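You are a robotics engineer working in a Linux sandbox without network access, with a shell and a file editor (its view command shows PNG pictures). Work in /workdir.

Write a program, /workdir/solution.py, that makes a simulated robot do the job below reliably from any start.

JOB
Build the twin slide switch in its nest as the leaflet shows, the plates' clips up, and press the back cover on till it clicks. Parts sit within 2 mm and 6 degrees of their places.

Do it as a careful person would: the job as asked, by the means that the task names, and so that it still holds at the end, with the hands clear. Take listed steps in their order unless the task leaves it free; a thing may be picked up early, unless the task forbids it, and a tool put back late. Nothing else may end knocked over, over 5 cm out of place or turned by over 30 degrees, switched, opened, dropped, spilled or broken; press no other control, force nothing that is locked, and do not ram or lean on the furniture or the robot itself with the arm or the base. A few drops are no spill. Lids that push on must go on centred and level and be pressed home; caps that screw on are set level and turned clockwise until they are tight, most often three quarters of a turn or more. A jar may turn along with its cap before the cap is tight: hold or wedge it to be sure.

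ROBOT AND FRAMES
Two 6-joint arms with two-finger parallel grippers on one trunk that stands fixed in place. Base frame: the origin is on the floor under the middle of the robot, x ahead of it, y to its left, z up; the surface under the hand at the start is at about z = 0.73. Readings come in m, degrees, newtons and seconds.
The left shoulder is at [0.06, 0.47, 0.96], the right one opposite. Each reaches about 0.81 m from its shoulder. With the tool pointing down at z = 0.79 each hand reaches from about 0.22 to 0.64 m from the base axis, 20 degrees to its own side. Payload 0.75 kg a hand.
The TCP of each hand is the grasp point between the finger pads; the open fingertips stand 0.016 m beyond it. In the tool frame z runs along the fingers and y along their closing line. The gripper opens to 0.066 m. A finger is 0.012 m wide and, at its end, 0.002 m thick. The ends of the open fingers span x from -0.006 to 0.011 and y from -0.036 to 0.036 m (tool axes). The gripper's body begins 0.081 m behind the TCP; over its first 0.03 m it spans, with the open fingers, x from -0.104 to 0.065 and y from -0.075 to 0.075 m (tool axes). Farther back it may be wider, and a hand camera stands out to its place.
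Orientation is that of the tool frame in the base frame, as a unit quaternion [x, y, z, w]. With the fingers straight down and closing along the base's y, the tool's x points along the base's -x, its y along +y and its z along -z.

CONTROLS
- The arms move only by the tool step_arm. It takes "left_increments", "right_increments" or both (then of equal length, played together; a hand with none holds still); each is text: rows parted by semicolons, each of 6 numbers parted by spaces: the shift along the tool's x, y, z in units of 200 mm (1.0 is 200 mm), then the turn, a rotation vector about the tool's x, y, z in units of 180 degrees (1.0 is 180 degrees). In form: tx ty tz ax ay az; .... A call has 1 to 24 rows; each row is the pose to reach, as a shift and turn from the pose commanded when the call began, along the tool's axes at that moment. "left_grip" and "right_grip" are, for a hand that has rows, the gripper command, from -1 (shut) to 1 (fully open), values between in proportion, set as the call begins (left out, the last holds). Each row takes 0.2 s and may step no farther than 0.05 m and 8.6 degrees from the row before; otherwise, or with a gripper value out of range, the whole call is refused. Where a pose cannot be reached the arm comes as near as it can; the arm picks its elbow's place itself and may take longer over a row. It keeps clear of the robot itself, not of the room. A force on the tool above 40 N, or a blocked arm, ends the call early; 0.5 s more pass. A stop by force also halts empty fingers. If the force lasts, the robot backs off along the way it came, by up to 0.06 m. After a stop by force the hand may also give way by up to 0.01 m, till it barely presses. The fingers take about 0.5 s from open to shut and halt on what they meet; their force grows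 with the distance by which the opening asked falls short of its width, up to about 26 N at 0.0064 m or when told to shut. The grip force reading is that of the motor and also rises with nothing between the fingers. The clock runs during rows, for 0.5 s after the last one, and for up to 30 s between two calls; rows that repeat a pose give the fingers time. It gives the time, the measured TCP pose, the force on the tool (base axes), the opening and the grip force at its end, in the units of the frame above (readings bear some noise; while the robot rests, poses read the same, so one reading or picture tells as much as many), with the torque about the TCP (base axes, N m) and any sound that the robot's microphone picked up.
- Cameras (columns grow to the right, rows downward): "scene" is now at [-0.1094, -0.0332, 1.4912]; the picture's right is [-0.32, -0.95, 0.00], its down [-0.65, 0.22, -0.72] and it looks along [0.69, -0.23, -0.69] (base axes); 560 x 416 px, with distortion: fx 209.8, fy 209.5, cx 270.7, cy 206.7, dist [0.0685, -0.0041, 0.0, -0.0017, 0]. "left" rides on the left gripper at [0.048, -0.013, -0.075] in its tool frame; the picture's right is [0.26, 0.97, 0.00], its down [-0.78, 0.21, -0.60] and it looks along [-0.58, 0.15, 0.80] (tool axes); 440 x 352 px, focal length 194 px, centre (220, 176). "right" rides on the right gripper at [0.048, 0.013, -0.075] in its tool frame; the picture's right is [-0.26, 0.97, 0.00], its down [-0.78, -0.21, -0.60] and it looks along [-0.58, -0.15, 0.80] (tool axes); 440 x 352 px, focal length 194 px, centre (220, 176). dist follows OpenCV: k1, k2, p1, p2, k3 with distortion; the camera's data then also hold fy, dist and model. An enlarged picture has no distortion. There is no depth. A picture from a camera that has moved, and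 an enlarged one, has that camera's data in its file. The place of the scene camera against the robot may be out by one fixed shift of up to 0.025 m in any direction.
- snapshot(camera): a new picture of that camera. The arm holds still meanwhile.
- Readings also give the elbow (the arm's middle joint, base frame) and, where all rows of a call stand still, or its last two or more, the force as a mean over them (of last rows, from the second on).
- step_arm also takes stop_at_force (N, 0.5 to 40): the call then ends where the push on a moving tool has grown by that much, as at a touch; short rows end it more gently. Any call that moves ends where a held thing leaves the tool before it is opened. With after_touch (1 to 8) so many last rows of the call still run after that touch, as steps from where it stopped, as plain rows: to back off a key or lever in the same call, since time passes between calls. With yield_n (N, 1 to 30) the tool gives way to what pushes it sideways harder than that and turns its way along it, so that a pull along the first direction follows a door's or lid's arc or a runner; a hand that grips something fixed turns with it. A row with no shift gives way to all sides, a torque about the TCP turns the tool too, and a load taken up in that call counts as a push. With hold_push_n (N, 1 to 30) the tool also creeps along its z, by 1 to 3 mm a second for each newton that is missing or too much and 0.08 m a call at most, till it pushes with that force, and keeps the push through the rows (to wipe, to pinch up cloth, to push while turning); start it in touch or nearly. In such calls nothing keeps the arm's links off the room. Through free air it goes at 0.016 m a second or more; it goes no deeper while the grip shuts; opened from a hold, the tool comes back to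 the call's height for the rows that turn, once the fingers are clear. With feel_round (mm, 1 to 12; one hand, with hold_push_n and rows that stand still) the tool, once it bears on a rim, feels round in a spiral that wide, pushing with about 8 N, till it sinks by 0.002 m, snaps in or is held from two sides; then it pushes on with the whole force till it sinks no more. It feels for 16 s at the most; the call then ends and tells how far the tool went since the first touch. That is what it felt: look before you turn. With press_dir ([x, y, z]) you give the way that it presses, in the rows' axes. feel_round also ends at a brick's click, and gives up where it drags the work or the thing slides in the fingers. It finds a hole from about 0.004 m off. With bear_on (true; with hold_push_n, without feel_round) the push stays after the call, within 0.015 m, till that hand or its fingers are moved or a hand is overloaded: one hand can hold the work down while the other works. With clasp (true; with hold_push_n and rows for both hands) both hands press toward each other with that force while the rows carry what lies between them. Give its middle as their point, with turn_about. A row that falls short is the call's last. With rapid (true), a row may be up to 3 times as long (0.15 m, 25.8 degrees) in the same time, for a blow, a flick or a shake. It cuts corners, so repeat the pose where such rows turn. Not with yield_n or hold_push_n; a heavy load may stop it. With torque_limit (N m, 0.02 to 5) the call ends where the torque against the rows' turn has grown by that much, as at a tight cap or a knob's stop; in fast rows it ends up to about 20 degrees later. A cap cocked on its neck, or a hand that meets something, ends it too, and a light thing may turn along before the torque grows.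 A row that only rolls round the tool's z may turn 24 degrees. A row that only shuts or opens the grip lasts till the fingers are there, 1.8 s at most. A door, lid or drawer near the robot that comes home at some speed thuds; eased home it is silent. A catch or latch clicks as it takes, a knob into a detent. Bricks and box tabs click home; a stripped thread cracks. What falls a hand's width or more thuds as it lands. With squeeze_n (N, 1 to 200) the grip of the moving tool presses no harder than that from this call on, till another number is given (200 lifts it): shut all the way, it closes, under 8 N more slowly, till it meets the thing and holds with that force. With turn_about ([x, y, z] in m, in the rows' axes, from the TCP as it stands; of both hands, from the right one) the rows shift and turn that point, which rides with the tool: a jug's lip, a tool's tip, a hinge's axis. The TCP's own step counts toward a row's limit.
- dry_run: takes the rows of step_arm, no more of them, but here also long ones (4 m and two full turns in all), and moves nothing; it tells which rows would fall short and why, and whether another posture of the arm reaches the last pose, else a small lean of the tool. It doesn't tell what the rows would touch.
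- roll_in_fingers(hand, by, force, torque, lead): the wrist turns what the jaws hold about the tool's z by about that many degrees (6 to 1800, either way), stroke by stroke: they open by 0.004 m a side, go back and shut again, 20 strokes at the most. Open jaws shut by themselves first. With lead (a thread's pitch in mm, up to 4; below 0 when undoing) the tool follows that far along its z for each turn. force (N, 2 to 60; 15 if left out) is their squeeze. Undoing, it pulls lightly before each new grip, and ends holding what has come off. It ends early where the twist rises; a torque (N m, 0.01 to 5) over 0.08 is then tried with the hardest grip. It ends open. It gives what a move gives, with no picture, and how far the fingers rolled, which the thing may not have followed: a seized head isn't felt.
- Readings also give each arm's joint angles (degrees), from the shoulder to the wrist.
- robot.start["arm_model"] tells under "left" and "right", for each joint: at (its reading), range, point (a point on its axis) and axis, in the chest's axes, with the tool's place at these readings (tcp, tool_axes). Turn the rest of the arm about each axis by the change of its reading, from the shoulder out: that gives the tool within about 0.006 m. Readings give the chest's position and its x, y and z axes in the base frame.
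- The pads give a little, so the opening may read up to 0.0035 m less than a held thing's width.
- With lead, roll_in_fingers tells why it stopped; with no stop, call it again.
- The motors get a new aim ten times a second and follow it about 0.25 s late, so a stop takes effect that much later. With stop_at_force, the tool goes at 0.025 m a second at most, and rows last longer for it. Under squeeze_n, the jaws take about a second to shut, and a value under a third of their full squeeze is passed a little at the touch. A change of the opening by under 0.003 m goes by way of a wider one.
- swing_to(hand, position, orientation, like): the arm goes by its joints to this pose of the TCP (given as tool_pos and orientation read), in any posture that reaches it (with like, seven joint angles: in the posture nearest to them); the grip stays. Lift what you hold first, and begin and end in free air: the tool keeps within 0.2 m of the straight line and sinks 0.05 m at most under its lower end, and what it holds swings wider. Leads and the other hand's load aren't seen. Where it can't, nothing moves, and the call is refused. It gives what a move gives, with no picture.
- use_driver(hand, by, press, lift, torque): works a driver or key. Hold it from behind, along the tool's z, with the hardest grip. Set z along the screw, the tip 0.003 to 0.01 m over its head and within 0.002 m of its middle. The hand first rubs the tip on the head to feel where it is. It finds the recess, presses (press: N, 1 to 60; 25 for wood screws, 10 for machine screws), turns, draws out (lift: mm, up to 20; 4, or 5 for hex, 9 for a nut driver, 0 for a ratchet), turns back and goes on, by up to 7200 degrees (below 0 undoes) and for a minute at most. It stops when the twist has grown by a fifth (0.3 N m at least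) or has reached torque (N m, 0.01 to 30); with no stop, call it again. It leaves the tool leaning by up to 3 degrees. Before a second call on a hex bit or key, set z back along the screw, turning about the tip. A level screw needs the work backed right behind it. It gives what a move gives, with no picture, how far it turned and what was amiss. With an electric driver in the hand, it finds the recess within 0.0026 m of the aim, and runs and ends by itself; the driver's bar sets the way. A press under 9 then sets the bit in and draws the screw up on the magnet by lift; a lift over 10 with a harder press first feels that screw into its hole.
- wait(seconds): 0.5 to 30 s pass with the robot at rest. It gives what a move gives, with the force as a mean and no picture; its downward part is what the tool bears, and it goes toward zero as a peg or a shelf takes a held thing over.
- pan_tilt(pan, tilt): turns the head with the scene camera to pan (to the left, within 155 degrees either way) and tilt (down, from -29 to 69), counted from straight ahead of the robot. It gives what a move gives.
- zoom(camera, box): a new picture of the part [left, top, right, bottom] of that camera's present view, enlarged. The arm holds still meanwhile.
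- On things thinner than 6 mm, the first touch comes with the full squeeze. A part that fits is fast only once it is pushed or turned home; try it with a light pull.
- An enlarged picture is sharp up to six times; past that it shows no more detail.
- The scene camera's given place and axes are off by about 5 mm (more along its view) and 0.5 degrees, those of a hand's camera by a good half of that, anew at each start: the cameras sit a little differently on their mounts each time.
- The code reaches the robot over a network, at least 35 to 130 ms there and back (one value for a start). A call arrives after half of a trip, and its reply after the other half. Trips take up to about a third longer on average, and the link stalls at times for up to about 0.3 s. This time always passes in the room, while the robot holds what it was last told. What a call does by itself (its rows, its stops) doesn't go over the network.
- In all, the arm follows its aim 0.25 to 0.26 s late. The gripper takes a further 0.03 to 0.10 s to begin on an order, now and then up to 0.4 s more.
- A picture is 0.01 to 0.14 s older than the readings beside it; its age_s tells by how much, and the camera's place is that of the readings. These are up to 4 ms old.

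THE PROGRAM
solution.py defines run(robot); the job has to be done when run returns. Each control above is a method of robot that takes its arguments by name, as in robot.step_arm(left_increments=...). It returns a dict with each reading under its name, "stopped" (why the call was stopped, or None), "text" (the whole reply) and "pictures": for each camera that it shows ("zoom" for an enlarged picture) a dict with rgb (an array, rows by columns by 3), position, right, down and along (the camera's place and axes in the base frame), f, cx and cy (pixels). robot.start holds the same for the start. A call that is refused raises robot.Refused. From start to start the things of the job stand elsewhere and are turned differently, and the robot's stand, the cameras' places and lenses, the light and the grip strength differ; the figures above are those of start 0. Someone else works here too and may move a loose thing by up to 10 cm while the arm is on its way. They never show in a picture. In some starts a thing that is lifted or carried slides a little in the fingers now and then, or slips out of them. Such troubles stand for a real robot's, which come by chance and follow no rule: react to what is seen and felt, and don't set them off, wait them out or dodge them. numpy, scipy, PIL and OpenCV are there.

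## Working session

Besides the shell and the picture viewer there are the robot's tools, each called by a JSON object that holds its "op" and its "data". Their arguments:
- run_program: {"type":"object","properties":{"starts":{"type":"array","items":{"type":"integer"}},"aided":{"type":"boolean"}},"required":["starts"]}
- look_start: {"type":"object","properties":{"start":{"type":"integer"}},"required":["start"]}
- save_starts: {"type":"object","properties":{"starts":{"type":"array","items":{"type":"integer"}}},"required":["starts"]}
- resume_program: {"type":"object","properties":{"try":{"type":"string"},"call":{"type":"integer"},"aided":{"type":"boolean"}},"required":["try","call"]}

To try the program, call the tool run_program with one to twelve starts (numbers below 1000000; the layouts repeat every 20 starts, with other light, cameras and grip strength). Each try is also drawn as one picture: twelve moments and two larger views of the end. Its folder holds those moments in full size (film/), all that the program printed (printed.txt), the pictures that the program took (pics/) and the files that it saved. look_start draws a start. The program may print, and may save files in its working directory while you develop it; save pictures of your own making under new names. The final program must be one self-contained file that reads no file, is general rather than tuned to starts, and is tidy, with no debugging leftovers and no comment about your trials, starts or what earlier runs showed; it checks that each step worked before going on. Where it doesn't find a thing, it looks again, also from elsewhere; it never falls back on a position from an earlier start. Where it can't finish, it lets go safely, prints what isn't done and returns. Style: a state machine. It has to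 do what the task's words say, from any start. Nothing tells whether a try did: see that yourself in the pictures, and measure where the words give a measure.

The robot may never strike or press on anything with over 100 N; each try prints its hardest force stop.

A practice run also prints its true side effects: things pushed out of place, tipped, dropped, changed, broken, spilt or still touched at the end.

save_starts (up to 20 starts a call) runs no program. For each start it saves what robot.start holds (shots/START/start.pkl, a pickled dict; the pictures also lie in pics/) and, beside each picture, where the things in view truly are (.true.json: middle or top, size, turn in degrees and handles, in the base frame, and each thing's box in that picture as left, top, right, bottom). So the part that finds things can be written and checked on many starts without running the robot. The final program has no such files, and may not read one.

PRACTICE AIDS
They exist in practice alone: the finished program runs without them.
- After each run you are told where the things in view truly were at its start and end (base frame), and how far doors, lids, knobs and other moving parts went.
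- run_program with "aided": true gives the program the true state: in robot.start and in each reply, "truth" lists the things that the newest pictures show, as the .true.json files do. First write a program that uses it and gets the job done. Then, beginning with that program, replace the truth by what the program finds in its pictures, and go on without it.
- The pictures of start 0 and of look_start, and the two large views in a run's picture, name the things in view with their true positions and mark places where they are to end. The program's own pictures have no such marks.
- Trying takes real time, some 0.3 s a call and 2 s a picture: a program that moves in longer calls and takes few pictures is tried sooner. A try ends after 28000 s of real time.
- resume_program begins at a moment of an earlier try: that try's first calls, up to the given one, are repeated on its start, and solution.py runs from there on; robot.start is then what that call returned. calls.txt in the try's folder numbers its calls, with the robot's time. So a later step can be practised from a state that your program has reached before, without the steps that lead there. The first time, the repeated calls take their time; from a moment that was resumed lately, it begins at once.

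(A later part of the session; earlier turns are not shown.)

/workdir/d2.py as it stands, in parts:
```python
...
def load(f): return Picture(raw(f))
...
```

```bash
cd /workdir; cat src/p6_job.py; cat src/devhook.py src/devjob.py
```

```text
# ---------------------------------------------------------------- the job

def above(pose, height):
    return shift(height * Z) @ pose


class Job:
    """The state machine. Each state is a method that returns the next state, or None at the end."""
    HOVER = 55 * MM
    PATIENCE = 45
    TRIES = 4
    GOOD = 0.45

    def __init__(self, robot):
        self.robot, self.bench = robot, Bench(robot)
        self.arms = [Arm(robot, side) for side in ('left', 'right')]
        self.steps, self.effort, self.tries = list(STEPS), 0, 0
        self.arm = self.part = self.route = self.pick = self.grasp = self.goal = None

    def run(self, state):
        while state:
            self.effort += 1
            enter(self, state)  #DBG
            try:
                state = state() if self.effort <= self.PATIENCE else self.give_up()
            except (Trouble, self.robot.Refused) as trouble:
                print(trouble)
                dbg('TROUBLE', trouble)  #DBG
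                state = self.recover

    # states: finding and taking a part

    def prepare(self):
        for arm in self.arms:
            arm.relax()
            if not arm.calibrate():
                self.park(arm)
                arm.calibrate()
        return self.survey

    def survey(self):
        for arm in self.arms:
            self.park(arm)
        for pan in (0, 15, -15):
            self.bench.survey([step.kind for step in self.steps], pan)
            dbg('  found', *['%s%s' % (t.kind.name[:3], np.round(t.centre / MM).astype(int)) for t in self.bench.things])  #DBG
            if self.bench.fixtures and any(thing.kind is self.steps[0].kind for thing in self.bench.loose):
                return self.choose
        return self.give_up

    def choose(self):
        """Decides on the next part: one that lies astray in the nest, else the one that the leaflet asks for."""
        bench, step = self.bench, self.steps[0]
        strays = [thing for thing in bench.loose if bench.support(thing.centre) is bench.nest and thing.kind is not step.kind]
        parts = strays or [thing for thing in bench.loose if thing.kind is step.kind]
        if not parts:
            return self.survey
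        routes = [Route(bench, self.arms, part, [] if strays else self.seats(step.release)) for part in parts]
        picks = [min(route.best_pick(part.pose), route.best_pick(above(part.pose, 20 * MM), doubt=50), key=lambda pick: pick.cost)
                 for route, part in zip(routes, parts)]
        self.pick, self.route, self.part = min(zip(picks, routes, parts), key=lambda option: option[0].cost)
        dbg('  part', self.part.kind.name, 'pick', show_pick(self.pick))  #DBG
        if np.isinf(self.pick.cost):
            raise Trouble(f'no hand can get at the {self.part.kind.name}')
        return self.approach

    def approach(self):
        """Takes a hand over the part and finds the part with that hand's camera."""
        arm = self.arm = self.pick.arm
        for other in self.arms:
            if other is not arm:
                self.park(other)
        arm.glide(Space(self.bench).path(arm, above(self.pick.pose, self.HOVER)), **arm.grip(Arm.OPEN))
        if not self.locate():
            return self.survey
        self.pick = self.route.best_pick(self.part.pose, arm)
        dbg('  pick', show_pick(self.pick))  #DBG
        if np.isinf(self.pick.cost):
            return self.choose
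        return self.grip if self.pick.arm is arm and angle(self.pick.pose, arm.pose) < 25 * DEG else self.approach

    def grip(self):
        """Comes close, measures the part once more and shuts the fingers on it."""
        arm, part, pick = self.arm, self.part, self.pick
        arm.line(above(pick.pose, 20 * MM), **arm.grip(pick.opening))
        picture = arm.look(cube(part.centre, 0.7 * part.kind.shape.radius + 6 * MM))
        found = search(picture, part.kind.shape, part.kind.colour, [part.pose], 8 * MM, (5, 5, 4, 2, 2, 4), self.around(part))
        dbg('  low look q', found.quality)  #DBG
        if found.quality < self.GOOD:
            arm.rise(self.HOVER - 20 * MM)
            return self.approach
        arm.anchor(found.pose, part.pose)
        arm.lower_to(pick.pose)
        self.grasp = inverse(part.pose) @ arm.pose
        arm.jaws(0)
        dbg('  gap', arm.gap / MM, 'of', pick.width / MM)  #DBG
        if not self.holds():
            raise Trouble(f'the fingers missed the {part.kind.name}')
        return self.lift

    def lift(self):
        arm, part = self.arm, self.part
        arm.rise(self.HOVER)
        self.measure_grasp(arm.look(apply(arm.pose @ inverse(self.grasp), part.kind.shape.corners * 1.3)), 4)
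        self.bench.loose.remove(part)
        self.tries = 0
        return self.carry

    def carry(self):
        """Takes the part to over its seat, or to a free spot if it can't be seated as it is held."""
        arm, bench = self.arm, self.bench
        self.goal, to_seat = self.route.destination(arm, self.grasp, self.pick.width, self.tries < self.TRIES)
        top = max(apply(thing.pose, thing.kind.shape.corners)[..., 2].max() for thing in [bench.nest] + bench.seated)
        arm.glide(Space(bench).path(arm, above(self.goal @ self.grasp, top + 22 * MM - self.goal[2, 3] if to_seat else 30 * MM)))
        return self.align if to_seat else self.set_down

    def set_down(self):
        """Stands the part on the bench, to be taken again in another way."""
        arm, target = self.arm, self.goal @ self.grasp
        arm.lower_to(above(target, 8 * MM))
        for _ in range(7):
            if arm.sink(4 * MM) > 2.5 * MM:
                break
        self.let_go(12 * MM)
        self.part.pose = self.goal
        self.bench.loose.append(self.part)
        return self.choose

    # states: seating a part

    def align(self):
        """Brings the part to just over its seat, with the nest and the part in one picture."""
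        arm, step = self.arm, self.steps[0]
        self.tries += 1
        self.sight_nest(25 * MM if self.tries == 1 else 10 * MM)
        arm.line(self.seat(step.entry + 22) @ self.grasp)
        arm.lower_to(self.seat(step.entry + 4) @ self.grasp, learn=0.6)
        self.sight_nest(6 * MM)
        return self.insert

    def insert(self):
        arm, step = self.arm, self.steps[0]
        arm.lower_to(self.seat(step.entry - 1) @ self.grasp)
        if arm.sink(4 * MM) > 3.4 * MM:
            arm.rise(20 * MM)
            return self.align if self.tries < self.TRIES else self.recover
        if step.release < step.entry - 4:
            arm.sink((step.entry - step.release - 3) * MM)
        self.let_go(5 * MM)
        return self.inspect

    def inspect(self):
        """Checks by a picture that the part sits in its place."""
        step, part = self.steps[0], self.part
        picture = self.sight_nest(10 * MM)
        seat = self.seats(step.height)[0]
        found = fit(picture, part.kind.shape, seat, (3, 3, 3, 5, 5, 5), self.around(part), 3)
        found = fit(picture, part.kind.shape, found.pose, (3, 3, 3, 5, 5, 5), self.around(part), 1.2, seat)
        dbg('  SEATED', part.kind.name, 'q %.2f' % found.quality, difference(inverse(seat) @ found.pose, np.eye(4)) / ([MM] * 3 + [DEG] * 3))  #DBG
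        part.pose = part.kind.grounded(part.kind.levelled(found.pose), seat[2, 3])
        self.bench.seated.append(part)
        self.steps.pop(0)
        self.effort = 0
        return self.choose if self.steps else self.finish

    def finish(self):
        for arm in self.arms:
            self.park(arm)

    # states: mishaps

    def recover(self):
        if self.grasp is not None and self.holds() and self.part not in self.bench.loose:
            self.tries += 1
            self.arm.rise(20 * MM)
            return self.carry
        if self.arm and self.arm.pose[2, 3] < BENCH + 0.15:
            self.let_go(12 * MM)
        return self.survey

    def give_up(self):
        print('Not done:', ', '.join(step.kind.name for step in self.steps))

    # helpers

    def park(self, arm):
        target = shift(0.22, np.sign(arm.shoulder[1]) * 0.55, 1.0) @ turn(np.pi * Y)
        if norm(arm.pose[:3, 3] - target[:3, 3]) > 0.08:
            arm.glide(Space(self.bench).path(arm, target))

    def holds(self):
        return -4.5 * MM < self.arm.gap - self.pick.width < 2.5 * MM

    def let_go(self, room):
        arm = self.arm
        arm.relax()
        arm.jaws(self.pick.width + room)
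        self.grasp = None
        arm.rise(45 * MM)

    def around(self, thing):
        """Whatever may hide a thing from the hand's camera."""
        held = [] if self.grasp is None or thing is self.part else [(self.part.kind.shape, self.arm.pose @ inverse(self.grasp))]
        return [self.arm.fingers()] + held + self.bench.bodies(thing)

    def seats(self, height):
        """The poses in which the step's part is right, at some height (mm). A plate follows its slider."""
        step, seated = self.steps[0], self.bench.seated
        base = above(seated[0].pose, -STEPS[0].height * MM) if seated else self.bench.nest.pose
        along = apply(inverse(base), seated[-2].centre)[0] if step.kind is A_PLATE else 0
        seat = base @ shift(along, step.across * MM, height * MM)
        return [seat] if step.kind is A_PLATE else [seat, seat @ HALF_TURN]

    def seat(self, height):
        return min(self.seats(height), key=lambda pose: angle(pose, self.goal))

    def anchor_on(self, picture, fixture, radius):
        """Finds a fixture in the hand's picture and corrects the arm and the picture by it."""
        arm, kind = self.arm, fixture.kind
        poses = [above(fixture.pose, share * radius) @ turn(heading * DEG * Z) for share in (0, -0.3, 0.3) for heading in (0, -4, 4)]
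        found = search(picture, kind.shape, kind.colour, poses, radius, (20, 20, 15, 6, 6, 6), self.around(fixture))
        dbg('  fixture', kind.name, 'q %.2f seen %.2f' % found[1:])  #DBG
        if found.quality > 0.25:
            arm.anchor(found.pose, fixture.pose)
            picture.pose = arm.pose @ arm.camera
        return found.quality > 0.25

    def locate(self):
        """Finds the part in the hand's picture, and makes the arm and the map agree on it."""
        arm, part, bench, kind = self.arm, self.part, self.bench, self.part.kind
        radius = 22 * MM if arm.anchored else 40 * MM
        fixture = bench.support(part.centre)
        points = cube(part.centre, 0.7 * (radius + kind.shape.radius))
        picture = arm.look(np.r_[points, cube(fixture.centre, 50 * MM)] if fixture else points)
        anchored = fixture is not None and self.anchor_on(picture, fixture, radius)
        spot = np.r_[part.centre[:2], bench.ground(*part.centre[:2])]
        poses = [above(part.pose, height * MM) for height in (0, -10, 10)] + kind.lying(spot)
        found = search(picture, kind.shape, kind.colour, poses, radius, (20, 20, 12, 8, 8, 10), self.around(part))
        dbg('  located q %.2f seen %.2f' % found[1:], show_pose(found.pose, kind))  #DBG
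        if found.quality < self.GOOD:
            return False
        seen = clip_first(picture, found.pose) if kind is A_PLATE else found.pose
        if anchored:
            part.pose = seen
            return True
        known = kind.grounded(kind.levelled(seen), spot[2])
        astray = (part.centre - apply(known, kind.shape.centre)) * [1, 1, 0]
        part.pose = shift(astray) @ known if norm(astray) < 12 * MM or not arm.anchored else known
        arm.anchor(seen, part.pose)
        for other in self.arms:
            if not other.anchored:
                other.offset = arm.offset * [1, 1, 0]
        return True

    def measure_grasp(self, picture, reach):
        """Measures where the part sits in the fingers."""
        arm, kind = self.arm, self.part.kind
        pose, fingers = arm.pose @ inverse(self.grasp), [arm.fingers()]
        for width in (reach, 1.2):
            found = fit(picture, kind.shape, pose, (3, 1.5, 3, 4, 6, 3), fingers, width, arm.pose @ inverse(self.grasp), arm.pose[:3, :3])
            pose = found.pose
        dbg('  in hand q %.2f' % found.quality, 'moved', difference(inverse(arm.pose) @ pose @ shift(kind.shape.centre), inverse(self.grasp) @ shift(kind.shape.centre)) / ([MM] * 3 + [DEG] * 3), 'y %.2f' % (apply(inverse(arm.pose) @ pose, kind.shape.centre)[1] / MM), 'gap %.1f' % (arm.gap / MM))  #DBG
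        if not self.holds():
            raise Trouble(f'the {kind.name} has slipped out of the fingers')
        self.grasp = inverse(pose) @ arm.pose

    def sight_nest(self, radius):
        """Corrects the arm by a picture of the nest, and measures the frame in it and the part in the fingers."""
        arm, bench = self.arm, self.bench
        corners = apply(bench.nest.pose, NEST.corners.reshape(-1, 3))
        picture = arm.look(np.r_[corners + radius / 2, corners - radius / 2, cube(arm.pose[:3, 3], 25 * MM)])
        if self.grasp is not None:
            self.measure_grasp(picture, 2.5)
        if not self.anchor_on(picture, bench.nest, radius):
            raise Trouble('the hand camera cannot make out the nest')
        if bench.seated:
            frame = bench.seated[0]
            found = fit(picture, FRAME, frame.pose, (1, 1, 0.1, 0.1, 0.1, 1.5), self.around(frame), 1.5)
            dbg('  frame q %.2f' % found.quality, difference(inverse(bench.nest.pose) @ found.pose, np.eye(4)) / ([MM] * 3 + [DEG] * 3))  #DBG
            moved = THE_FRAME.grounded(THE_FRAME.levelled(found.pose), frame.pose[2, 3]) @ inverse(frame.pose)
            for thing in bench.seated:
                thing.pose = moved @ thing.pose
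        return picture


def run(robot):
    job = Job(robot)
    job.run(job.prepare)


# ================================================================ DEV HOOK (not in the final program)
import pickle as _pk, time as _time, traceback as _tb
np.set_printoptions(precision=2, suppress=True, linewidth=200)
_LOG = {'calls': [], 'fits': [], 'notes': []}
def dbg(*a):
    _LOG['notes'].append((len(_LOG['calls']) - 1, ' '.join(str(x) for x in a)))
class _Logged:
    def __init__(s, robot):
        s._r = robot; s.start = robot.start; s.Refused = robot.Refused
        _LOG['views'] = RESUME[2] if globals().get('RESUME') else {c: dict({k: np.array(p[k]).tolist() for k in ('f', 'cx', 'cy', 'position', 'right', 'down', 'along')}, rgb=np.shape(p['rgb'])) for c, p in robot.start['pictures'].items()}
        _LOG['calls'].append(('start', {}, {k: v for k, v in robot.start.items() if k != 'pictures'}))
    def __getattr__(s, name):
        if name.startswith('__'): raise AttributeError(name)
        def f(**kw):
            try: r = getattr(s._r, name)(**kw)
            except s.Refused as e:
                dbg('REFUSED', name, e); print('REFUSED', name, e); raise
            _LOG['calls'].append((name, kw, {k: v for k, v in r.items() if k != 'pictures'}))
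            for p in r.get('pictures', {}).values(): p['tag'] = len(_LOG['calls']) - 1
            return r
        return f
_pinit = Picture.__init__
def _pi(self, data):
    _pinit(self, data); self.tag = data.get('tag', 0)
Picture.__init__ = _pi
def _sname(sh):
    if isinstance(sh, Fingers): return ('Fingers', 2 * abs(sh.corners[0][0][1]))
    return next((k for k, v in globals().items() if v is sh and k.isupper()), '?')
_fit, _search, _depth = fit, search, [0]
def _rec(kind, picture, shape, pose, r, others):
    _LOG['fits'].append(dict(kind=kind, tag=picture.tag, cam=picture.pose.copy(), shape=_sname(shape), start=pose, pose=r.pose, q=r.quality, seen=r.seen,
                             others=[(_sname(s), T) for s, T in others]))
def fit(picture, shape, pose, spread, others=(), *a, **k):
    r = _fit(picture, shape, pose, spread, others, *a, **k)
    if not _depth[0]: _rec('fit', picture, shape, pose, r, others)
    return r
def search(picture, shape, colour, poses, radius, spread, others=(), *a, **k):
    _depth[0] += 1
    try: r = _search(picture, shape, colour, poses, radius, spread, others, *a, **k)
    finally: _depth[0] -= 1
    _rec('search', picture, shape, poses[0], r, others)
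    return r
_run = run
def run(robot):
    try: _run(_Logged(robot))
    except Exception: print(_tb.format_exc()[-900:])
    finally:
        if not globals().get('REPLAY'): _pk.dump(_LOG, open('log.pkl', 'wb'))

import io as _io, zlib as _zl, base64 as _b64
_LOG['states'] = []
class _P(_pk.Pickler):
    def persistent_id(s, o):
        if isinstance(o, _Logged): return 'robot'
        if isinstance(o, Picture): return 'None'
        if isinstance(o, (Kind, Shape, Step)): 
            if isinstance(o, Step): return 'STEPS[%d]' % STEPS.index(o)
            return next(k for k, v in globals().items() if v is o and k.isupper())
        if type(o).__module__ == __name__ and not isinstance(o, type):
            return None
        if isinstance(o, type) and o.__name__ in globals() and globals()[o.__name__] is o: return o.__name__
def _freeze(job):
    f = _io.BytesIO(); _P(f).dump(job); return _zl.compress(f.getvalue(), 4)
def _thaw(blob, robot):
    u = _pk.Unpickler(_io.BytesIO(_zl.decompress(blob))); u.persistent_load = lambda k: eval(k, globals(), {'robot': robot}); return u.load()
def enter(job, state):
    t = [c[2]['time_s'] for c in _LOG['calls'] if 'time_s' in c[2]][-1]
    dbg(state.__name__.upper(), 't=%.0f' % t)
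    if not globals().get('REPLAY'):
        _LOG['states'].append((len(_LOG['calls']) - 1, state.__name__, _freeze(job)))
    stop = globals().get('STOP')
    if stop and stop(job, state): raise SystemError('STOP')
def show_pose(T, kind):
    return '%s yaw %.0f tilt %.0f' % (np.round(apply(T, kind.shape.centre) / MM, 1), np.arctan2(T[1, 0], T[0, 0]) / DEG, np.arccos(min(1, T[2, 2])) / DEG)
def show_pick(p):
    return 'cost %.1f %s lean %.0f (on part %.0f) width %.0f open %.0f q %s' % (p.cost, p.arm.side, np.arccos(-p.pose[2, 2]) / DEG, np.arccos(-p.grasp[2, 2]) / DEG, p.width / MM, p.opening / MM, np.round(p.arm.joints(p.pose)[0] / DEG))
if globals().get('RESUME'):
    def _run(robot):
        robot.start = dict(robot.start, pictures={c: dict(v, rgb=np.zeros(v['rgb'])) for c, v in RESUME[2].items()})
        job = _thaw(_b64.b64decode(RESUME[1]), robot)
        job.run(getattr(job, RESUME[0]))
```

```bash
cd /workdir; ls; ls runs; for f in brief.py notes.py tt.py big.py show.py d2.py; do echo "--- $f"; cat $f; done; cat /tmp/x.py
```

```text
__pycache__
an1.py
an10.py
an11.py
an12.py
an13.py
an14.py
an15.py
an16.py
an17.py
an2.py
an3.py
an4.py
an5.py
an6.py
an7.py
an8.py
an9.py
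big.py
body.py
brief.py
build.sh
cmp.py
d2.py
dev.py
dims.py
fake.py
fit1.py
fit2.py
k2.py
kin.py
lib0.py
mont.py
notes.py
pics
runs
shots
show.py
solution.py
src
start0
t1.py
t_nudge.py
t_route.py
t_survey.py
t_sv.py
tr.py
tt.py
vis.py
002_start1
003_start0
004_start0
005_start0
006_start0
006_start1
006_start2
006_start3
006_start4
006_start5
006_start6
006_start7
006_start8
006_start9
007_start0
008_start0
009_start0
010_start0
011_start11
011_start31
012_start9
013_start0
013_start1
013_start2
013_start20
014_start0
014_start1
015_start0
016_start0
016_start1
017_start2
018_start2
019_start2
020_start0
020_start13
020_start6
021_start10
021_start14
022_start10
022_start14
022_start3
023_start10
023_start14
023_start3
024_start10
--- brief.py
import pickle,sys,re
L=pickle.load(open(f'/workdir/runs/{sys.argv[1]}/log.pkl','rb'))
a=int(sys.argv[2]) if len(sys.argv)>2 else 0; b=int(sys.argv[3]) if len(sys.argv)>3 else 10**9
o=''
for n,t in L['notes']:
    if not a<=n<=b: continue
    t=re.sub(r' +',' ',t).replace('[ ','[').replace(' ]',']')
    if re.match(r'[A-Z_]+ t=',t): o+=('\n' if t.startswith(('CHOOSE','SURVEY')) else ' ')+'%d:%s'%(n,t.split()[0][:5].lower())
    elif t.startswith(' part'): o+='(%s %s)'%(t.split(' pick')[0][6:],' '.join(t.split('cost ')[1].split()[:4]).replace(' lean',''))
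    elif t.startswith((' SEATED','TROUBLE',' PRESS',' FELT')): o+=' {'+t.strip()[:95]+'}'
    elif t.startswith(' located'): o+='(q'+t.split()[2]+')'
    elif t.startswith(' sink miss'): o+='[%.1f]'%float(t.split('[')[1].split()[2])
print(o)
--- notes.py
import pickle,sys
L=pickle.load(open(f'/workdir/runs/{sys.argv[1]}/log.pkl','rb'))
a=int(sys.argv[2]) if len(sys.argv)>2 else 0; b=int(sys.argv[3]) if len(sys.argv)>3 else 10**9
for n,t in L['notes']:
    if a<=n<=b: print(n,t)
--- tt.py
import pickle,numpy as np,sys
L=pickle.load(open(f'/workdir/runs/{sys.argv[1]}/log.pkl','rb')); a,b=int(sys.argv[2]),int(sys.argv[3]); name=sys.argv[4]; s=sys.argv[5] if len(sys.argv)>5 else 'left'
for n,c in enumerate(L['calls'][a:b+1],a):
    r=c[2]; t=[x for x in r.get('truth',[]) if name in x['name']]
    print(n,c[0],r.get(s+'_tool_pos',''),r.get(s+'_contact_force',''),r.get(s+'_finger_gap',''),r.get('time_s',''),[(x['centre'],x['yaw'],x['tilt']) for x in t])
--- big.py
# python3 big.py RUN tag [tag..] : large overlay of the last fit of each shape
from d2 import *
run=sys.argv[1]; L=pickle.load(open(f'runs/{run}/log.pkl','rb'))
def sh(n): return Fingers(n[1]) if isinstance(n,tuple) else globals()[n]
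Zs=dict(zip([n for n,c in enumerate(L['calls']) if c[0]=='zoom'],zooms(run)))
ims=[]; W=int(os.environ.get('W',800)); G=float(os.environ.get('G',1.3))
for tag in map(int,sys.argv[2:]):
    pic=load(Zs[tag]); fits={str(r['shape']):r for r in L['fits'] if r['tag']==tag} if not os.environ.get('RAW') else {}
    im=(255*(pic.rgb/255.)**(1/G)).astype(np.uint8); s=W/im.shape[1]; im=cv2.resize(im,None,fx=s,fy=s,interpolation=cv2.INTER_CUBIC); txt=str(tag)
    for k,r in enumerate(fits.values()):
        pic.pose=r['cam']; others=[(sh(n),T) for n,T in r['others']]
        P,E,w,_=edges_in_view(pic,sh(r['shape']),r['pose'],others)
        for p in pic.pixels(apply(r['pose'],P)):
            cv2.circle(im,tuple((((p+.5)*s-.5)*16).astype(int)),12,[(255,0,255),(255,0,0),(0,255,255),(255,255,0)][k%4],-1,cv2.LINE_AA,4)
        txt+=' %s%.2f'%(str(r['shape'])[:2],r['q'])
    cv2.putText(im,txt,(3,14),0,.45,(0,0,0),3); cv2.putText(im,txt,(3,14),0,.45,(255,255,255),1); ims.append(im)
if os.path.exists('/tmp/m.png'): os.remove('/tmp/m.png')
sheet(ims,min(len(ims),int(os.environ.get('C',1700//W))))
--- show.py
# python3 show.py RUN from to [cols] [minq] : pictures with their fits -> /tmp/m.png ; 'list' prints only
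from d2 import *
run=sys.argv[1]; L=pickle.load(open(f'runs/{run}/log.pkl','rb'))
a,b=int(sys.argv[2]),int(sys.argv[3]); cols=int(sys.argv[4]) if len(sys.argv)>4 else 3
minq=float(sys.argv[5]) if len(sys.argv)>5 else 0
def sh(n): return Fingers(n[1]) if isinstance(n,tuple) else globals()[n]
if os.path.exists('/tmp/m.png'): os.remove('/tmp/m.png')
ims=[]
for f,tag in zip(zooms(run),[n for n,c in enumerate(L['calls']) if c[0]=='zoom']):
    if not a<=tag<=b: continue
    pic=load(f); fits=[r for r in L['fits'] if r['tag']==tag and r['q']>=minq]
    im=(255*(pic.rgb/255.)**(1/1.3)).astype(np.uint8); s=560/im.shape[1]; im=cv2.resize(im,None,fx=s,fy=s,interpolation=cv2.INTER_CUBIC)
    txt=str(tag)
    for k,r in enumerate(fits):
        if isinstance(r['shape'],tuple) and r['q']<max(x['q'] for x in fits): continue
        pic.pose=r['cam']; others=[(sh(n),T) for n,T in r['others']]
        P,E,w,_=edges_in_view(pic,sh(r['shape']),r['pose'],others)
        for p in pic.pixels(apply(r['pose'],P)):
            cv2.circle(im,tuple((((p+.5)*s-.5)*16).astype(int)),10,[(255,0,255),(255,255,0),(0,255,255),(255,128,0)][k%4],-1,cv2.LINE_AA,4)
        txt+=' %s%.2f'%(str(r['shape'])[:2],r['q'])
    cv2.putText(im,txt,(3,14),0,.45,(0,0,0),3); cv2.putText(im,txt,(3,14),0,.45,(255,255,255),1); ims.append(im)
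sheet(ims,cols)
--- d2.py
import os
def dbg(*a): pass
for _f in ('p1_base','p2_shapes','p3_vision','p4_arm','p5_plan','p6_job'):
    if os.path.exists(f'/workdir/src/{_f}.py'): exec(compile(open(f'/workdir/src/{_f}.py').read(),_f,'exec'))
import json,glob,pickle,time,sys
from PIL import Image
np.set_printoptions(precision=2, suppress=True, linewidth=200)
def raw(f):
    p=json.load(open(f[:-4]+'.json')); p['rgb']=np.array(Image.open(f).convert('RGB')); return p
def load(f): return Picture(raw(f))
def zooms(run):
    fs=sorted(glob.glob(f'/workdir/runs/{run}/pics/*zoom.png'),key=lambda f:int(f.split('/')[-1].split('_')[0])); p=f'/workdir/runs/{run}/log.pkl'
    return fs[-sum(c[0]=='zoom' for c in pickle.load(open(p,'rb'))['calls']):] if os.path.exists(p) else fs
class Stub:
    def __init__(s,run):
        s.L=pickle.load(open(f'/workdir/runs/{run}/log.pkl','rb')); s.start=dict(s.L['calls'][0][2],pictures={c:raw(f'/workdir/runs/{run}/pics/000_{c}.png') for c in('left','right','scene')})
def draw(pic,items,scale=1.0,gain=1.3,text='',others=()):
    im=cv2.resize((255*(pic.rgb/255.)**(1/gain)).astype(np.uint8),None,fx=scale,fy=scale,interpolation=cv2.INTER_CUBIC)
    for k,(sh,T) in enumerate(items):
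        P,E,w,_=edges_in_view(pic,sh,T,[o for j,o in enumerate(items) if j!=k]+list(others))
        for p,ww in zip(pic.pixels(apply(T,P)),w):
            cv2.circle(im,tuple((((p+.5)*scale-.5)*16).astype(int)),10,[(255,0,255),(255,255,0),(0,80,255)][k%3] if ww==1 else (0,255,255),-1,cv2.LINE_AA,4)
    cv2.putText(im,text,(3,14),0,.45,(0,0,0),3); cv2.putText(im,text,(3,14),0,.45,(255,255,255),1)
    return im
def sheet(ims,cols=3,out='/tmp/m.png'):
    h=max(i.shape[0] for i in ims); w=max(i.shape[1] for i in ims)
    M=np.zeros((h*((len(ims)+cols-1)//cols),w*cols,3),np.uint8)
    for k,i in enumerate(ims): M[k//cols*h:k//cols*h+i.shape[0],k%cols*w:k%cols*w+i.shape[1]]=i
    Image.fromarray(M).save(out)
def tint(pic):
    cols={'green':(0,255,0),'red':(255,0,0),'brown':(200,130,0),'dark':(0,0,255),'pale':(255,255,255),'mat':(0,70,40)}
    return np.clip(sum(pic.colour(k)[...,None]*np.array(c) for k,c in cols.items()),0,255).astype(np.uint8)
exec(open('/workdir/tr.py').read().split('if __name')[0])

def _press(self):
    bench = self.bench
    cover = bench.seated[-1]
    top = apply(cover.pose, (0, 0, 27 * MM))
    poses = np.array([shift(top) @ turn(heading * DEG * Z) @ turn((180 + lean) * DEG * Y) @ turn(roll * DEG * Z) @ shift(-Fingers.TIP)
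                      for heading in range(0, 360, 15) for lean in range(0, 45, 5) for roll in range(0, 360, 45)])
    space = Space(bench)
    costs = np.array([space.cost(arm, above(poses, 8 * MM), 0) + np.maximum(arm.joints(poses)[0][:, 1] / DEG - 56, 0) for arm in self.arms])
    side, k = np.unravel_index(costs.argmin(), costs.shape)
    arm = self.arm = self.arms[side]
    pose = poses[k]
    print(arm.side, costs.min(), np.round(arm.joints(pose)[0] / DEG), 'lean', np.arccos(-pose[2, 2]) / DEG)
    arm.glide(space.path(arm, above(pose, 30 * MM)), **arm.grip(0))
    self.sight_nest(15 * MM)
    arm.lower_to(above(pose, 1 * MM))
    down = (-Z @ arm.read[:3, :3]).tolist()
    for f in (5, 10, 15, 20, 25, 30):
        r = self.robot.step_arm(**{arm.side + '_increments': '; '.join(['0 0 0 0 0 0'] * 15)}, hold_push_n=f, press_dir=down)
        arm.note(r)
        print(f, r['time_s'], np.round(difference(arm.pose, pose) / np.repeat([MM, DEG], 3), 1), r[arm.side + '_contact_force'], r['stopped'], {k: v for k, v in r.items() if 'sound' in k or 'hear' in k}, r['text'][:150].split('time_s')[0])
        dbg(r['text'], list(r))
    arm.relax()
    arm.rise(45 * MM)
    self.sight_nest(10 * MM)
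    return self.finish
Job.press = _press
```

```bash
cd /workdir; for r in 023_start10 023_start14 023_start3; do echo == $r; python3 brief.py $r; done; ls runs/023_start10; cat runs/024_start10/printed.txt | head -40
```

```text
== 023_start10
 0:prepa
6:surve
21:choos(frame 1.4 left 25) 21:appro(q0.85) 25:grip 31:lift 34:carry 35:align 43:inser[2.4] 49:inspe {SEATED frame q 0.68 [0.23 0.32 1.52 -0.42 -2.97 -0.52]}
51:choos(red slider 3.1 left 20) 51:appro(q0.91) 55:grip 61:lift 64:carry 65:align 73:inser[1.6][2.4] 80:inspe {SEATED red slider q 0.85 [-0.98 0.87 3.05 0.86 2.42 -0.76]}
82:choos(green slider 1.4 left 15) 82:appro(q0.91) 85:grip 91:lift 94:carry 95:align 103:inser[-0.2][0.8] 110:inspe {SEATED green slider q 0.89 [-0.39 -1.28 1.54 -2.91 1.25 -0.3]}
112:choos(switch plate 7.4 right 0) 112:appro(q0.90) 118:grip 124:lift 127:carry 128:set_d[0.3][-0.4][0.7][4.8]
137:choos(switch plate 2.4 left 20) 137:appro(q0.91) 143:grip 149:lift 152:carry 153:align 161:inser[-0.3][3.5] 168:inspe {SEATED switch plate q 0.80 [1.36 1.19 5.39 -1.55 0.9 -0.1]}
170:choos(switch plate 3.3 right 20) 170:appro(q0.97) 176:grip 182:lift 185:carry 187:set_d[1.4][3.6]
194:choos(switch plate 1.2 left 15) 194:appro(q0.92) 200:grip 206:lift 209:carry 210:align 218:inser[0.4][5.3] 225:inspe {SEATED switch plate q 0.92 [0.37 0.03 1.18 -1.75 0.02 0.49]}
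227:choos(terminal block 2.7 right 30) 227:appro(q0.00)
233:surve
241:choos(terminal block 2.7 right 30) 241:appro(q0.91) 245:grip 251:lift 254:carry 255:align 263:inser[2.4][4.1] 270:inspe {SEATED terminal block q 0.69 [-0.45 0.3 2.81 -0.63 0.9 0.08]}
272:choos(terminal block 1.7 right 25) 272:appro(q0.87) 277:grip 283:lift 286:carry 288:align 296:inser[6.1] 300:align 308:inser[6.3] 312:align 320:inser[5.6] 324:align 332:inser[2.9][4.5] 339:inspe {SEATED terminal block q 0.70 [-0.32 0.55 4.76 -0.13 0.39 -0.2]}
341:choos(back cover 7.0 right 5) 341:appro(q0.90) 345:grip 351:lift 354:carry 355:set_d[0.9][2.6]
362:choos(back cover 2.9 left 15) 362:appro(q0.94) 368:grip 374:lift 377:carry 378:align 386:inser[2.3][2.9] 393:inspe {SEATED back cover q 0.91 [-1.85 0.13 1.7 0.16 0.02 0.61]} 395:finis
== 023_start14
 0:prepa
6:surve
20:choos(frame 7.4 left 21) 20:appro(q0.03)
24:surve
35:choos(frame 1.0 left 20) 35:appro(q0.83) 39:grip 45:lift 48:carry 50:align 58:inser[2.0] 64:inspe {SEATED frame q 0.68 [0.59 0.41 0.64 -1.33 -1.41 -0.11]}
66:choos(red slider 3.5 left 20) 66:appro(q0.87) 69:grip 75:lift 78:carry 80:align 88:inser[1.4][3.2] 95:inspe {SEATED red slider q 0.87 [-0.09 0.17 -0.16 1.05 0.6 -0.11]}
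97:choos(green slider 1.6 left 15) 97:appro(q0.83) 100:grip 106:lift 109:carry 110:align 118:inser[0.4][1.5] 125:inspe {SEATED green slider q 0.94 [-1.03 0.59 1.99 0.36 2.29 -0.01]}
127:choos(switch plate 8.5 right 10) 127:appro(q0.90) 133:grip 139:lift 142:carry 145:set_d[1.2][0.1][4.0]
153:choos(switch plate 3.3 left 20) 153:appro(q0.93) 159:grip 165:lift 168:carry 169:set_d[0.7][0.1][1.8][5.6]
178:choos(switch plate 4.0 left 25) 178:appro(q0.90) 181:grip 187:lift 190:carry 192:align 200:inser[0.3][4.3] 207:inspe {SEATED switch plate q 0.91 [0.66 0.36 0.38 -0.48 0.1 -0.09]}
209:choos(switch plate 7.3 right 29) 209:appro(q0.97) 215:appro(q0.95) 218:grip 224:lift 227:carry 228:set_d[0.3][-0.0][0.1][2.4][6.3]
238:choos(switch plate 1.3 left 15) 238:appro(q0.92) 244:grip 250:lift 253:carry 255:align 263:inser[2.7][7.8] 270:inspe {SEATED switch plate q 0.88 [1.49 0.22 1.39 0.47 0.53 0.29]}
272:choos(terminal block 1.7 left 25) 272:appro(q0.88) 277:grip 283:lift 286:carry 288:align 296:inser[3.9] 300:align 308:inser[4.7] 312:align 320:inser[4.5] 324:align 332:inser[3.9] 336:recov 337:carry 339:set_d[29.3]
345:choos(terminal block 1.9 left 25) 345:appro(q0.93) 348:grip {TROUBLE the fingers missed the terminal block} 354:recov
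357:surve
364:choos(terminal block 1.5 left 25) 364:appro(q0.92) 368:grip {TROUBLE the fingers missed the terminal block} 374:recov
377:surve
384:choos(terminal block 1.3 left 20) 384:appro(q0.89) 388:grip 394:lift 397:carry 399:align 407:inser[2.1][3.5] 414:inspe {SEATED terminal block q 0.74 [0.8 0.82 3.55 -0.47 -2.92 0.2]}
416:choos(terminal block 1.4 right 25) 416:appro(q0.86) 422:grip 428:lift 431:carry 433:align 441:inser[2.5][4.3] 448:inspe {SEATED terminal block q 0.79 [-0.37 0.72 2.26 4.23 0.36 -0.54]}
450:choos(back cover 7.8 right 5) 450:appro(q0.84) 454:grip 460:lift 463:carry 464:set_d[1.1][1.9][6.0]
472:choos(back cover 3.6 left 20) 472:appro(q0.92) 478:grip 484:lift 487:carry 488:align 496:inser[14.4] 500:align {TROUBLE the hand camera cannot make out the nest} 502:recov 503:carry 504:align 512:inser[26.0] 516:recov 517:carry 518:set_d[-2.3][1.2][5.4]
526:choos(back cover 4.5 left 20) 526:appro(q0.82) 529:grip 535:lift 538:carry 539:align 547:inser {TROUBLE it found no way there; nothing moved} 547:recov 548:carry 549:align {TROUBLE it found no way there; nothing moved} 552:recov 553:carry 555:set_d[-6.6][-3.0][-0.4][3.8]
564:choos(back cover 104.1 right 5) 564:appro(q0.84) 570:grip 576:lift 579:carry 580:set_d[-0.6][1.7][4.0]
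588:choos(back cover 104.1 right 5) 588:appro(q0.83) 591:grip 597:lift 600:carry 601:set_d
== 023_start3
 0:prepa
6:surve
19:choos(frame 5.2 left 0) 19:appro(q0.78) 23:grip 29:lift 32:carry 33:set_d[-0.5][0.5][4.3]
41:choos(frame 0.7 right 15) 41:appro(q0.71) 47:grip 53:lift 56:carry 59:align 67:inser[8.2] 71:align 79:inser[1.9] 85:inspe {SEATED frame q 0.51 [0.59 0.8 1.61 -0.53 -0.84 -0.17]}
87:choos(red slider 6.9 left 20) 87:appro(q0.93) 93:grip 99:lift 102:carry 104:set_d {TROUBLE it found no way there; nothing moved} 106:recov 107:carry 108:set_d {TROUBLE it found no way there; nothing moved} 110:recov 111:carry 112:set_d {TROUBLE it found no way there; nothing moved} 114:recov 115:carry 116:set_d[2.8]
122:choos(red slider 2.2 right 20) 122:appro(q0.65) 128:appro(q0.89) 132:appro(q0.87) 136:grip {TROUBLE the fingers missed the red slider} 142:recov
145:surve
155:choos(red slider 29.6 right 40) 155:appro(q0.85) 159:appro(q0.89) 164:grip 170:lift 173:carry 175:align 183:inser[2.5][4.1] 190:inspe {SEATED red slider q 0.57 [-1.71 0.03 -2.34 -0.82 2.52 -1.17]}
192:choos(green slider 5.4 left 10) 192:appro(q0.81) 198:grip 202:appro(q0.77) 205:grip 209:appro(q0.75) 212:grip 216:appro(q0.72) 219:grip 223:appro(q0.76) 226:grip 232:lift 235:carry 237:set_d[0.1][3.1]
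244:choos(green slider 0.8 right 10) 244:appro(q0.79) 250:grip 256:lift 259:carry 260:align 268:inser[4.8] 272:align 280:inser[4.6] 284:align 292:inser[1.0][-1.2] 299:inspe {SEATED green slider q 0.88 [-0.01 -0.27 2.55 -0.55 -4.44 0.22]}
301:choos(switch plate 8.2 right 1) 301:appro(q0.92) 304:grip 310:lift 313:carry 314:set_d[-0.1][2.1][6.0]
322:choos(switch plate 1.4 right 15) 322:appro(q0.94) 325:grip {TROUBLE the right arm was stopped: stopped in row 1 (right hand): the force on the tool passed } 332:recov
335:surve
345:choos(switch plate 1.7 right 20) 345:appro(q0.94) 349:grip 355:lift 358:carry 359:align 367:inser[14.4] 371:align 379:inser[15.1] 383:align 391:inser[14.5] 395:align 403:inser[14.8] 407:recov 408:carry 410:set_d[-2.3][1.8][5.6]
418:choos(switch plate 2.3 right 20) 418:appro(q0.93) 421:grip {TROUBLE the right arm was stopped: stopped in row 1 (right hand): the force on the tool passed } 428:recov
431:surve
441:choos(switch plate 1.9 right 20) 441:appro(q0.92) 445:grip 451:lift 454:carry 456:align 464:inser {TROUBLE it found no way there; nothing moved} 466:recov 467:carry 469:set_d[-4.2][-0.4][3.4]
477:choos(switch plate 2.5 right 20) 477:appro(q0.92) 480:grip 486:lift
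calls.txt
film
film.png
log.pkl
pics
printed.txt
solution.py
left 0.21943484978419328 [ -47.   56.   53.    2.   55. -135.] lean 14.999999999999995
5 632.1 [ 1.9 -1.8  2.2 -0.4 -0.9  0.1] [-2.1, 3.5, 9.3] None {} 
10 635.7 [ 3.8 -3.1  1.3 -0.8 -1.3  0. ] [-6.2, 8.3, 13.1] None {} 
15 639.4 [ 6.2 -4.7  0.9 -1.4 -1.9  0.1] [-0.4, 1.3, 16.1] None {} 
20 643.0 [ 9.1 -6.7 -0.  -2.  -2.7  0.2] [-8.1, 11.3, 22.8] None {} 
25 646.6 [16.8 -9.4 -2.2 -3.  -4.2  0.4] [-6.1, 10.3, 28.8] None {} 
30 648.2 [20.  -9.3 -1.2 -3.4 -4.6  0.7] [-10.0, 9.4, 0.2] stopped in row 5 (left hand): the force on the tool passed its limit at 40 N (the readings are from after the stop); the commanded pose is now the measured one {} 
```

```bash
cd /workdir; python3 - <<'P'
import pickle
L=pickle.load(open('runs/023_start10/log.pkl','rb'))
r=L['calls'][-1][2]
print(list(r)); print(r['text'][:1800])
for t in r.get('truth',[]): print(t)
P
```

```text
['stopped', 'text', 'time_s', 'left_tool_pos', 'left_orientation', 'left_contact_force', 'left_torque', 'left_finger_gap', 'left_finger_force', 'left_joint angles', 'left_elbow', 'right_tool_pos', 'right_orientation', 'right_contact_force', 'right_torque', 'right_finger_gap', 'right_finger_force', 'right_joint angles', 'right_elbow', "left joints allow a turn about the tool's z of", 'chest position', 'chest axes', 'head pan, tilt', 'truth']
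time_s: 630.3
left_tool_pos: [0.2081, 0.5453, 0.9995]
left_orientation: [0.021, 1.0, 0.01, 0.017]
left_contact_force: [4.7, 1.8, 1.8]
left_torque: [0.1, -0.03, 0.03]
left_finger_gap: 0.0635
left_finger_force: 0.1
left_joint angles: [-26.8, -38.4, 0.0, 134.8, -0.2, 81.4, -29.2]
left_elbow: [-0.0643, 0.4112, 1.2301]
right_tool_pos: [0.2091, -0.55, 1.0004]
right_orientation: [-0.02, 1.0, -0.01, 0.001]
right_contact_force: [0.9, 0.1, 0.6]
right_torque: [-0.01, -0.04, -0.04]
right_finger_gap: 0.0659
right_finger_force: 0.1
right_joint angles: [-27.0, -36.6, 0.0, 133.5, -1.0, 82.4, -29.2]
right_elbow: [-0.0588, -0.4139, 1.2359]
left joints allow a turn about the tool's z of: [140.0, -200.0]
chest position: [0.0, 0.0, 0.96]
chest axes: [[1.0, 0.0, 0.0], [0.0, 1.0, 0.0], [0.0, 0.0, 1.0]]
head pan, tilt: [-0.1, 49.9]
{'name': 'slide switch frame', 'centre': [0.49, 0.02, 0.756], 'size': [0.059, 0.063, 0.021], 'yaw': 90.0, 'tilt': 0, 'foot_top_z': [0.746, 0.767]}
{'name': 'green slider', 'centre': [0.472, 0.021, 0.748], 'size': [0.042, 0.017, 0.025], 'yaw': -90.0, 'tilt': 0, 'foot_top_z': [0.736, 0.761]}
{'name': 'red slider', 'centre': [0.508, 0.02, 0.748], 'size': [0.042, 0.017, 0.025], 'yaw': -91.0, 'tilt': 0, 'foot_top_z': [0.736, 0.761]}
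{'name': 'staked switch plate', 'centre': [0.507, 0.019, 0.76], 'size': [0.037, 0.017, 0.005], 'yaw': -91.0, 'tilt': 0, 'foot_top_z': [0.758, 0.763]}
{'name': 'terminal block', 'centre': [0.472, 0.02, 0.772], 'size': [0.047, 0.017, 0.018], 'yaw': 89.0, 'tilt': 0, 'foot_top_z': [0.763, 0.781]}
{'name': 'staked switch plate', 'centre': [0.472, 0.021, 0.76], 'size': [0.037, 0.017, 0.005], 'yaw': -90.0, 'tilt': 0, 'foot_top_z': [0.758, 0.763]}
{'name': 'terminal block', 'centre': [0.507, 0.02, 0.772], 'size': [0.047, 0.017, 0.018], 'yaw': 90.0, 'tilt': 0, 'foot_top_z': [0.763, 0.781]}
{'name': 'back cover', 'centre': [0.49, 0.02, 0.764], 'size': [0.059, 0.063, 0.025], 'yaw': -91.0, 'tilt': 0, 'foot_top_z': [0.751, 0.776]}
{'name': 'die spring', 'centre': [0.46, -0.695, 0.752], 'size': [0.024, 0.024, 0.044], 'yaw': -90.0, 'tilt': 0, 'foot_top_z': [0.73, 0.774]}
{'name': 'nest insert', 'centre': [0.465, -0.395, 0.737], 'size': [0.068, 0.044, 0.014], 'yaw': -94.0, 'tilt': 0, 'foot_top_z': [0.73, 0.744]}
{'name': 'die spring', 'centre': [0.46, -0.76, 0.752], 'size': [0.024, 0.024, 0.044], 'yaw': -90.0, 'tilt': 0, 'foot_top_z': [0.73, 0.774]}
```

```bash
cd /workdir; ls start0/pics shots/* | head -30; ls pics | head; ls runs/023_start10/film; cat runs/024_start10/calls.txt | tail -15
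```

```text
shots/0:
pics
start.pkl

shots/1:
pics
start.pkl

shots/10:
pics
start.pkl

shots/11:
pics
start.pkl

shots/12:
pics
start.pkl

shots/13:
pics
start.pkl

shots/14:
pics
start.pkl

shots/15:
pics
00_0s.png
01_27s.png
02_61s.png
03_96s.png
04_123s.png
05_156s.png
06_197s.png
07_249s.png
08_313s.png
09_418s.png
10_517s.png
11_630s.png
398 625.5 s zoom
399 627.5 s swing_to
400 628.4 s swing_to
401 632.1 s step_arm
402 635.7 s step_arm
403 639.4 s step_arm
404 643.0 s step_arm
405 646.6 s step_arm
406 648.2 s step_arm
407 649.0 s swing_to
408 651.7 s step_arm
409 652.8 s wait
410 652.8 s zoom
411 658.9 s step_arm
412 662.1 s step_arm
```

View /workdir/runs/023_start10/film.png

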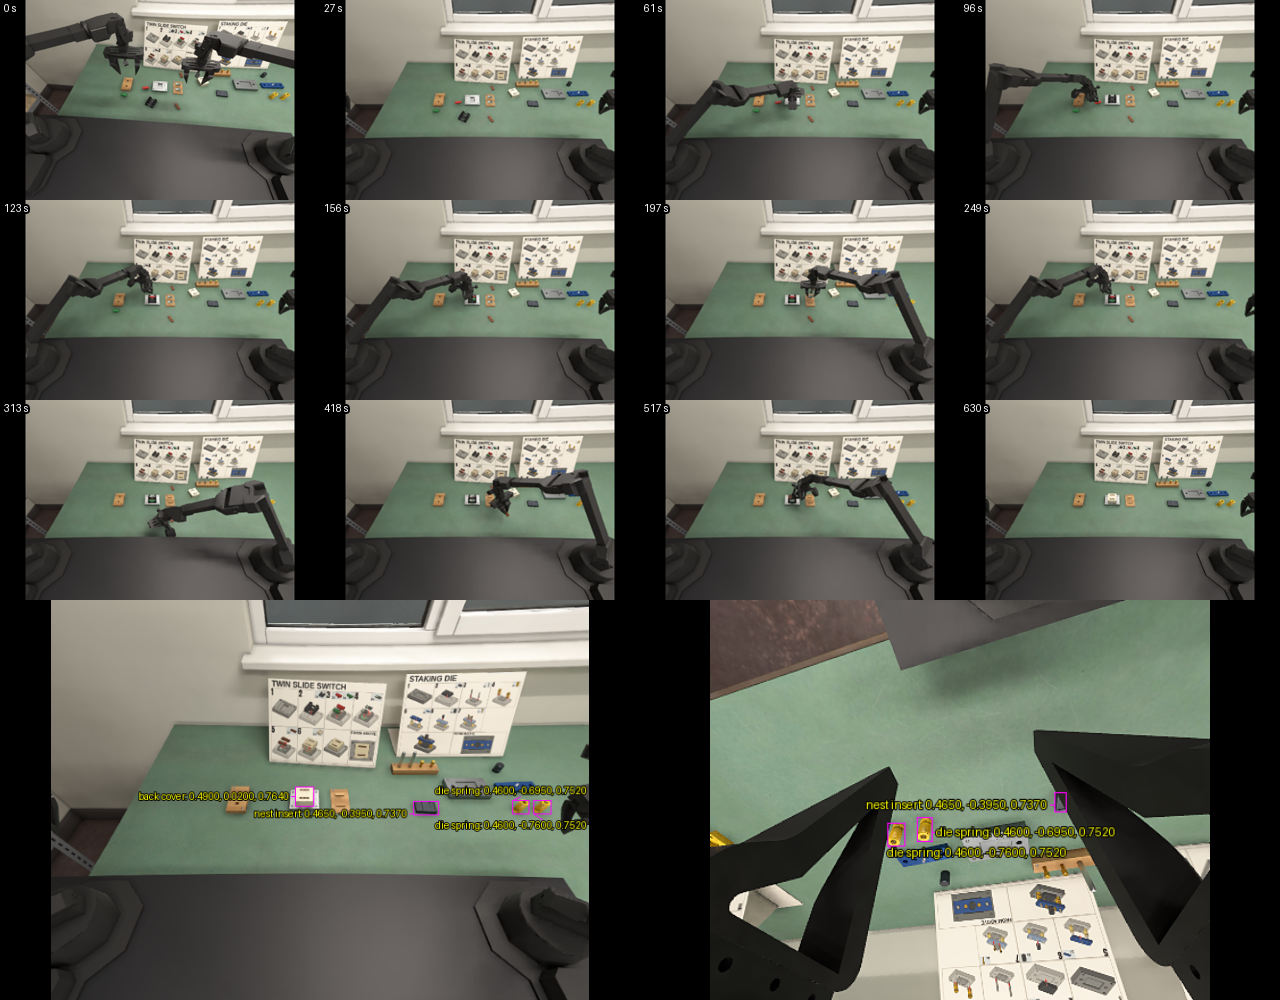

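```bash
cd /workdir; export OMP_NUM_THREADS=1 OPENBLAS_NUM_THREADS=1; cat > /tmp/a.py <<'P'
import pickle,numpy as np
for run,ns in (('023_start3',(106,110,114,118,466)),('023_start14',(547,552))):
    L=pickle.load(open(f'/workdir/runs/{run}/log.pkl','rb'))
    for n in ns:
        for k in (n-1,n,n+1):
            c=L['calls'][k]; r=c[2]; s=c[1].get('hand') or ('left' if 'left_increments' in c[1] else 'right')
            print(run,k,c[0],s,np.round(c[1].get('position',[]),4),np.round(c[1].get('like',[]),1),'->',r.get(s+'_tool_pos'),r.get(s+'_joint angles'),r.get(s+'_contact_force'))
        print()
P
python3 /tmp/a.py; grep -n -i "refus" runs/023_start3/calls.txt | head
```

```text
023_start3 105 swing_to left [ 0.3139 -0.0173  0.8163] [ 69.8  44.9   0.   70.4 -23.6  60.8 -99.6] -> [0.3123, -0.0094, 0.7899] [69.6, 47.7, 0.0, 70.3, -23.4, 61.0, -99.8] [7.2, -17.9, -5.3]
023_start3 106 swing_to left [ 0.3151 -0.0157  0.7742] [  69.2   50.2    0.    68.5  -22.7   59.4 -100.4] -> [0.3119, -0.0103, 0.7678] [69.4, 50.4, 0.0, 69.5, -23.0, 59.5, -100.2] [-6.5, 14.5, 3.8]
023_start3 107 step_arm left [] [] -> [0.3125, -0.0114, 0.7906] [69.4, 48.1, 0.0, 69.2, -22.5, 61.7, -101.1] [3.5, -9.9, -0.7]

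023_start3 109 swing_to left [ 0.3139 -0.0173  0.8163] [ 69.8  44.9   0.   70.4 -23.6  60.8 -99.6] -> [0.3115, -0.0099, 0.7896] [69.6, 47.8, 0.0, 70.1, -23.3, 61.1, -100.0] [7.8, -17.9, -5.7]
023_start3 110 swing_to left [ 0.3151 -0.0157  0.7742] [  69.2   50.2    0.    68.5  -22.7   59.4 -100.4] -> [0.3118, -0.0104, 0.768] [69.4, 50.2, 0.0, 69.8, -22.9, 59.1, -100.3] [-6.0, 14.5, 3.7]
023_start3 111 step_arm left [] [] -> [0.3126, -0.0122, 0.7899] [69.3, 48.0, 0.0, 69.5, -22.4, 61.0, -101.3] [2.2, -5.8, -1.1]

023_start3 113 swing_to left [ 0.3139 -0.0173  0.8163] [ 69.8  44.9   0.   70.4 -23.6  60.8 -99.6] -> [0.3116, -0.0093, 0.7902] [69.7, 47.7, 0.0, 70.3, -23.4, 61.0, -99.7] [5.5, -16.8, -5.4]
023_start3 114 swing_to left [ 0.3151 -0.0157  0.7742] [  69.2   50.2    0.    68.5  -22.7   59.4 -100.4] -> [0.3118, -0.0105, 0.7681] [69.5, 50.4, 0.0, 69.6, -23.1, 59.4, -100.1] [-6.6, 15.9, 4.3]
023_start3 115 step_arm left [] [] -> [0.3132, -0.0122, 0.7912] [69.4, 48.0, 0.0, 69.3, -22.5, 61.4, -101.0] [2.7, -7.5, -0.6]

023_start3 117 swing_to left [ 0.3139 -0.0173  0.8163] [ 69.8  44.9   0.   70.4 -23.6  60.8 -99.6] -> [0.3118, -0.01, 0.7902] [69.7, 47.8, 0.0, 70.1, -23.6, 61.1, -99.6] [6.4, -18.1, -4.2]
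023_start3 118 swing_to left [ 0.3151 -0.0157  0.7742] [  69.2   50.2    0.    68.5  -22.7   59.4 -100.4] -> [0.3119, -0.0107, 0.7682] [69.5, 50.3, 0.0, 69.7, -23.1, 59.3, -100.1] [-4.9, 13.7, 5.2]
023_start3 119 swing_to left [ 0.3151 -0.0157  0.7702] [  69.2   50.7    0.    68.3  -22.6   59.3 -100.5] -> [0.3133, -0.0108, 0.7659] [69.3, 50.7, 0.0, 69.3, -22.9, 59.2, -100.4] [-5.2, 13.0, 6.3]

023_start3 465 swing_to right [ 0.5132 -0.037   0.8382] [ 39.3  64.9   0.   25.7  14.2  81.3 130.9] -> [0.5075, -0.0425, 0.8014] [39.2, 67.6, 0.0, 27.1, 14.2, 80.2, 130.6] [15.5, 11.8, -5.3]
023_start3 466 swing_to right [ 0.5048 -0.0397  0.7751] [ 40.   71.9   0.   23.3  12.9  80.6 131.9] -> [0.5089, -0.0394, 0.7928] [39.6, 68.0, 0.0, 27.9, 13.4, 78.0, 131.2] [10.8, 6.4, 20.1]
023_start3 467 step_arm right [] [] -> [0.5071, -0.0402, 0.8135] [39.7, 65.5, 0.0, 28.9, 13.2, 79.4, 131.7] [-9.6, -8.5, -0.1]

023_start14 546 wait right [] [] -> [0.2189, -0.5569, 1.0017] [-29.9, -32.2, 0.0, 130.7, 1.1, 83.3, -26.5] [0.7, 0.3, -0.7]
023_start14 547 zoom right [] [] -> None None None
023_start14 548 step_arm left [] [] -> [0.5099, 0.0138, 0.8671] [50.8, 53.9, 0.0, 44.1, -19.7, 64.0, 57.1] [-4.3, 5.0, -0.2]

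023_start14 551 zoom right [] [] -> None None None
023_start14 552 step_arm left [] [] -> [0.5085, 0.0165, 0.7937] [49.8, 59.2, 0.0, 47.2, -17.4, 56.7, 57.9] [-0.4, 0.6, -3.1]
023_start14 553 step_arm left [] [] -> [0.5102, 0.003, 0.8744] [50.6, 51.9, 0.0, 47.2, -17.6, 58.4, 58.0] [12.0, -13.5, 2.1]
```

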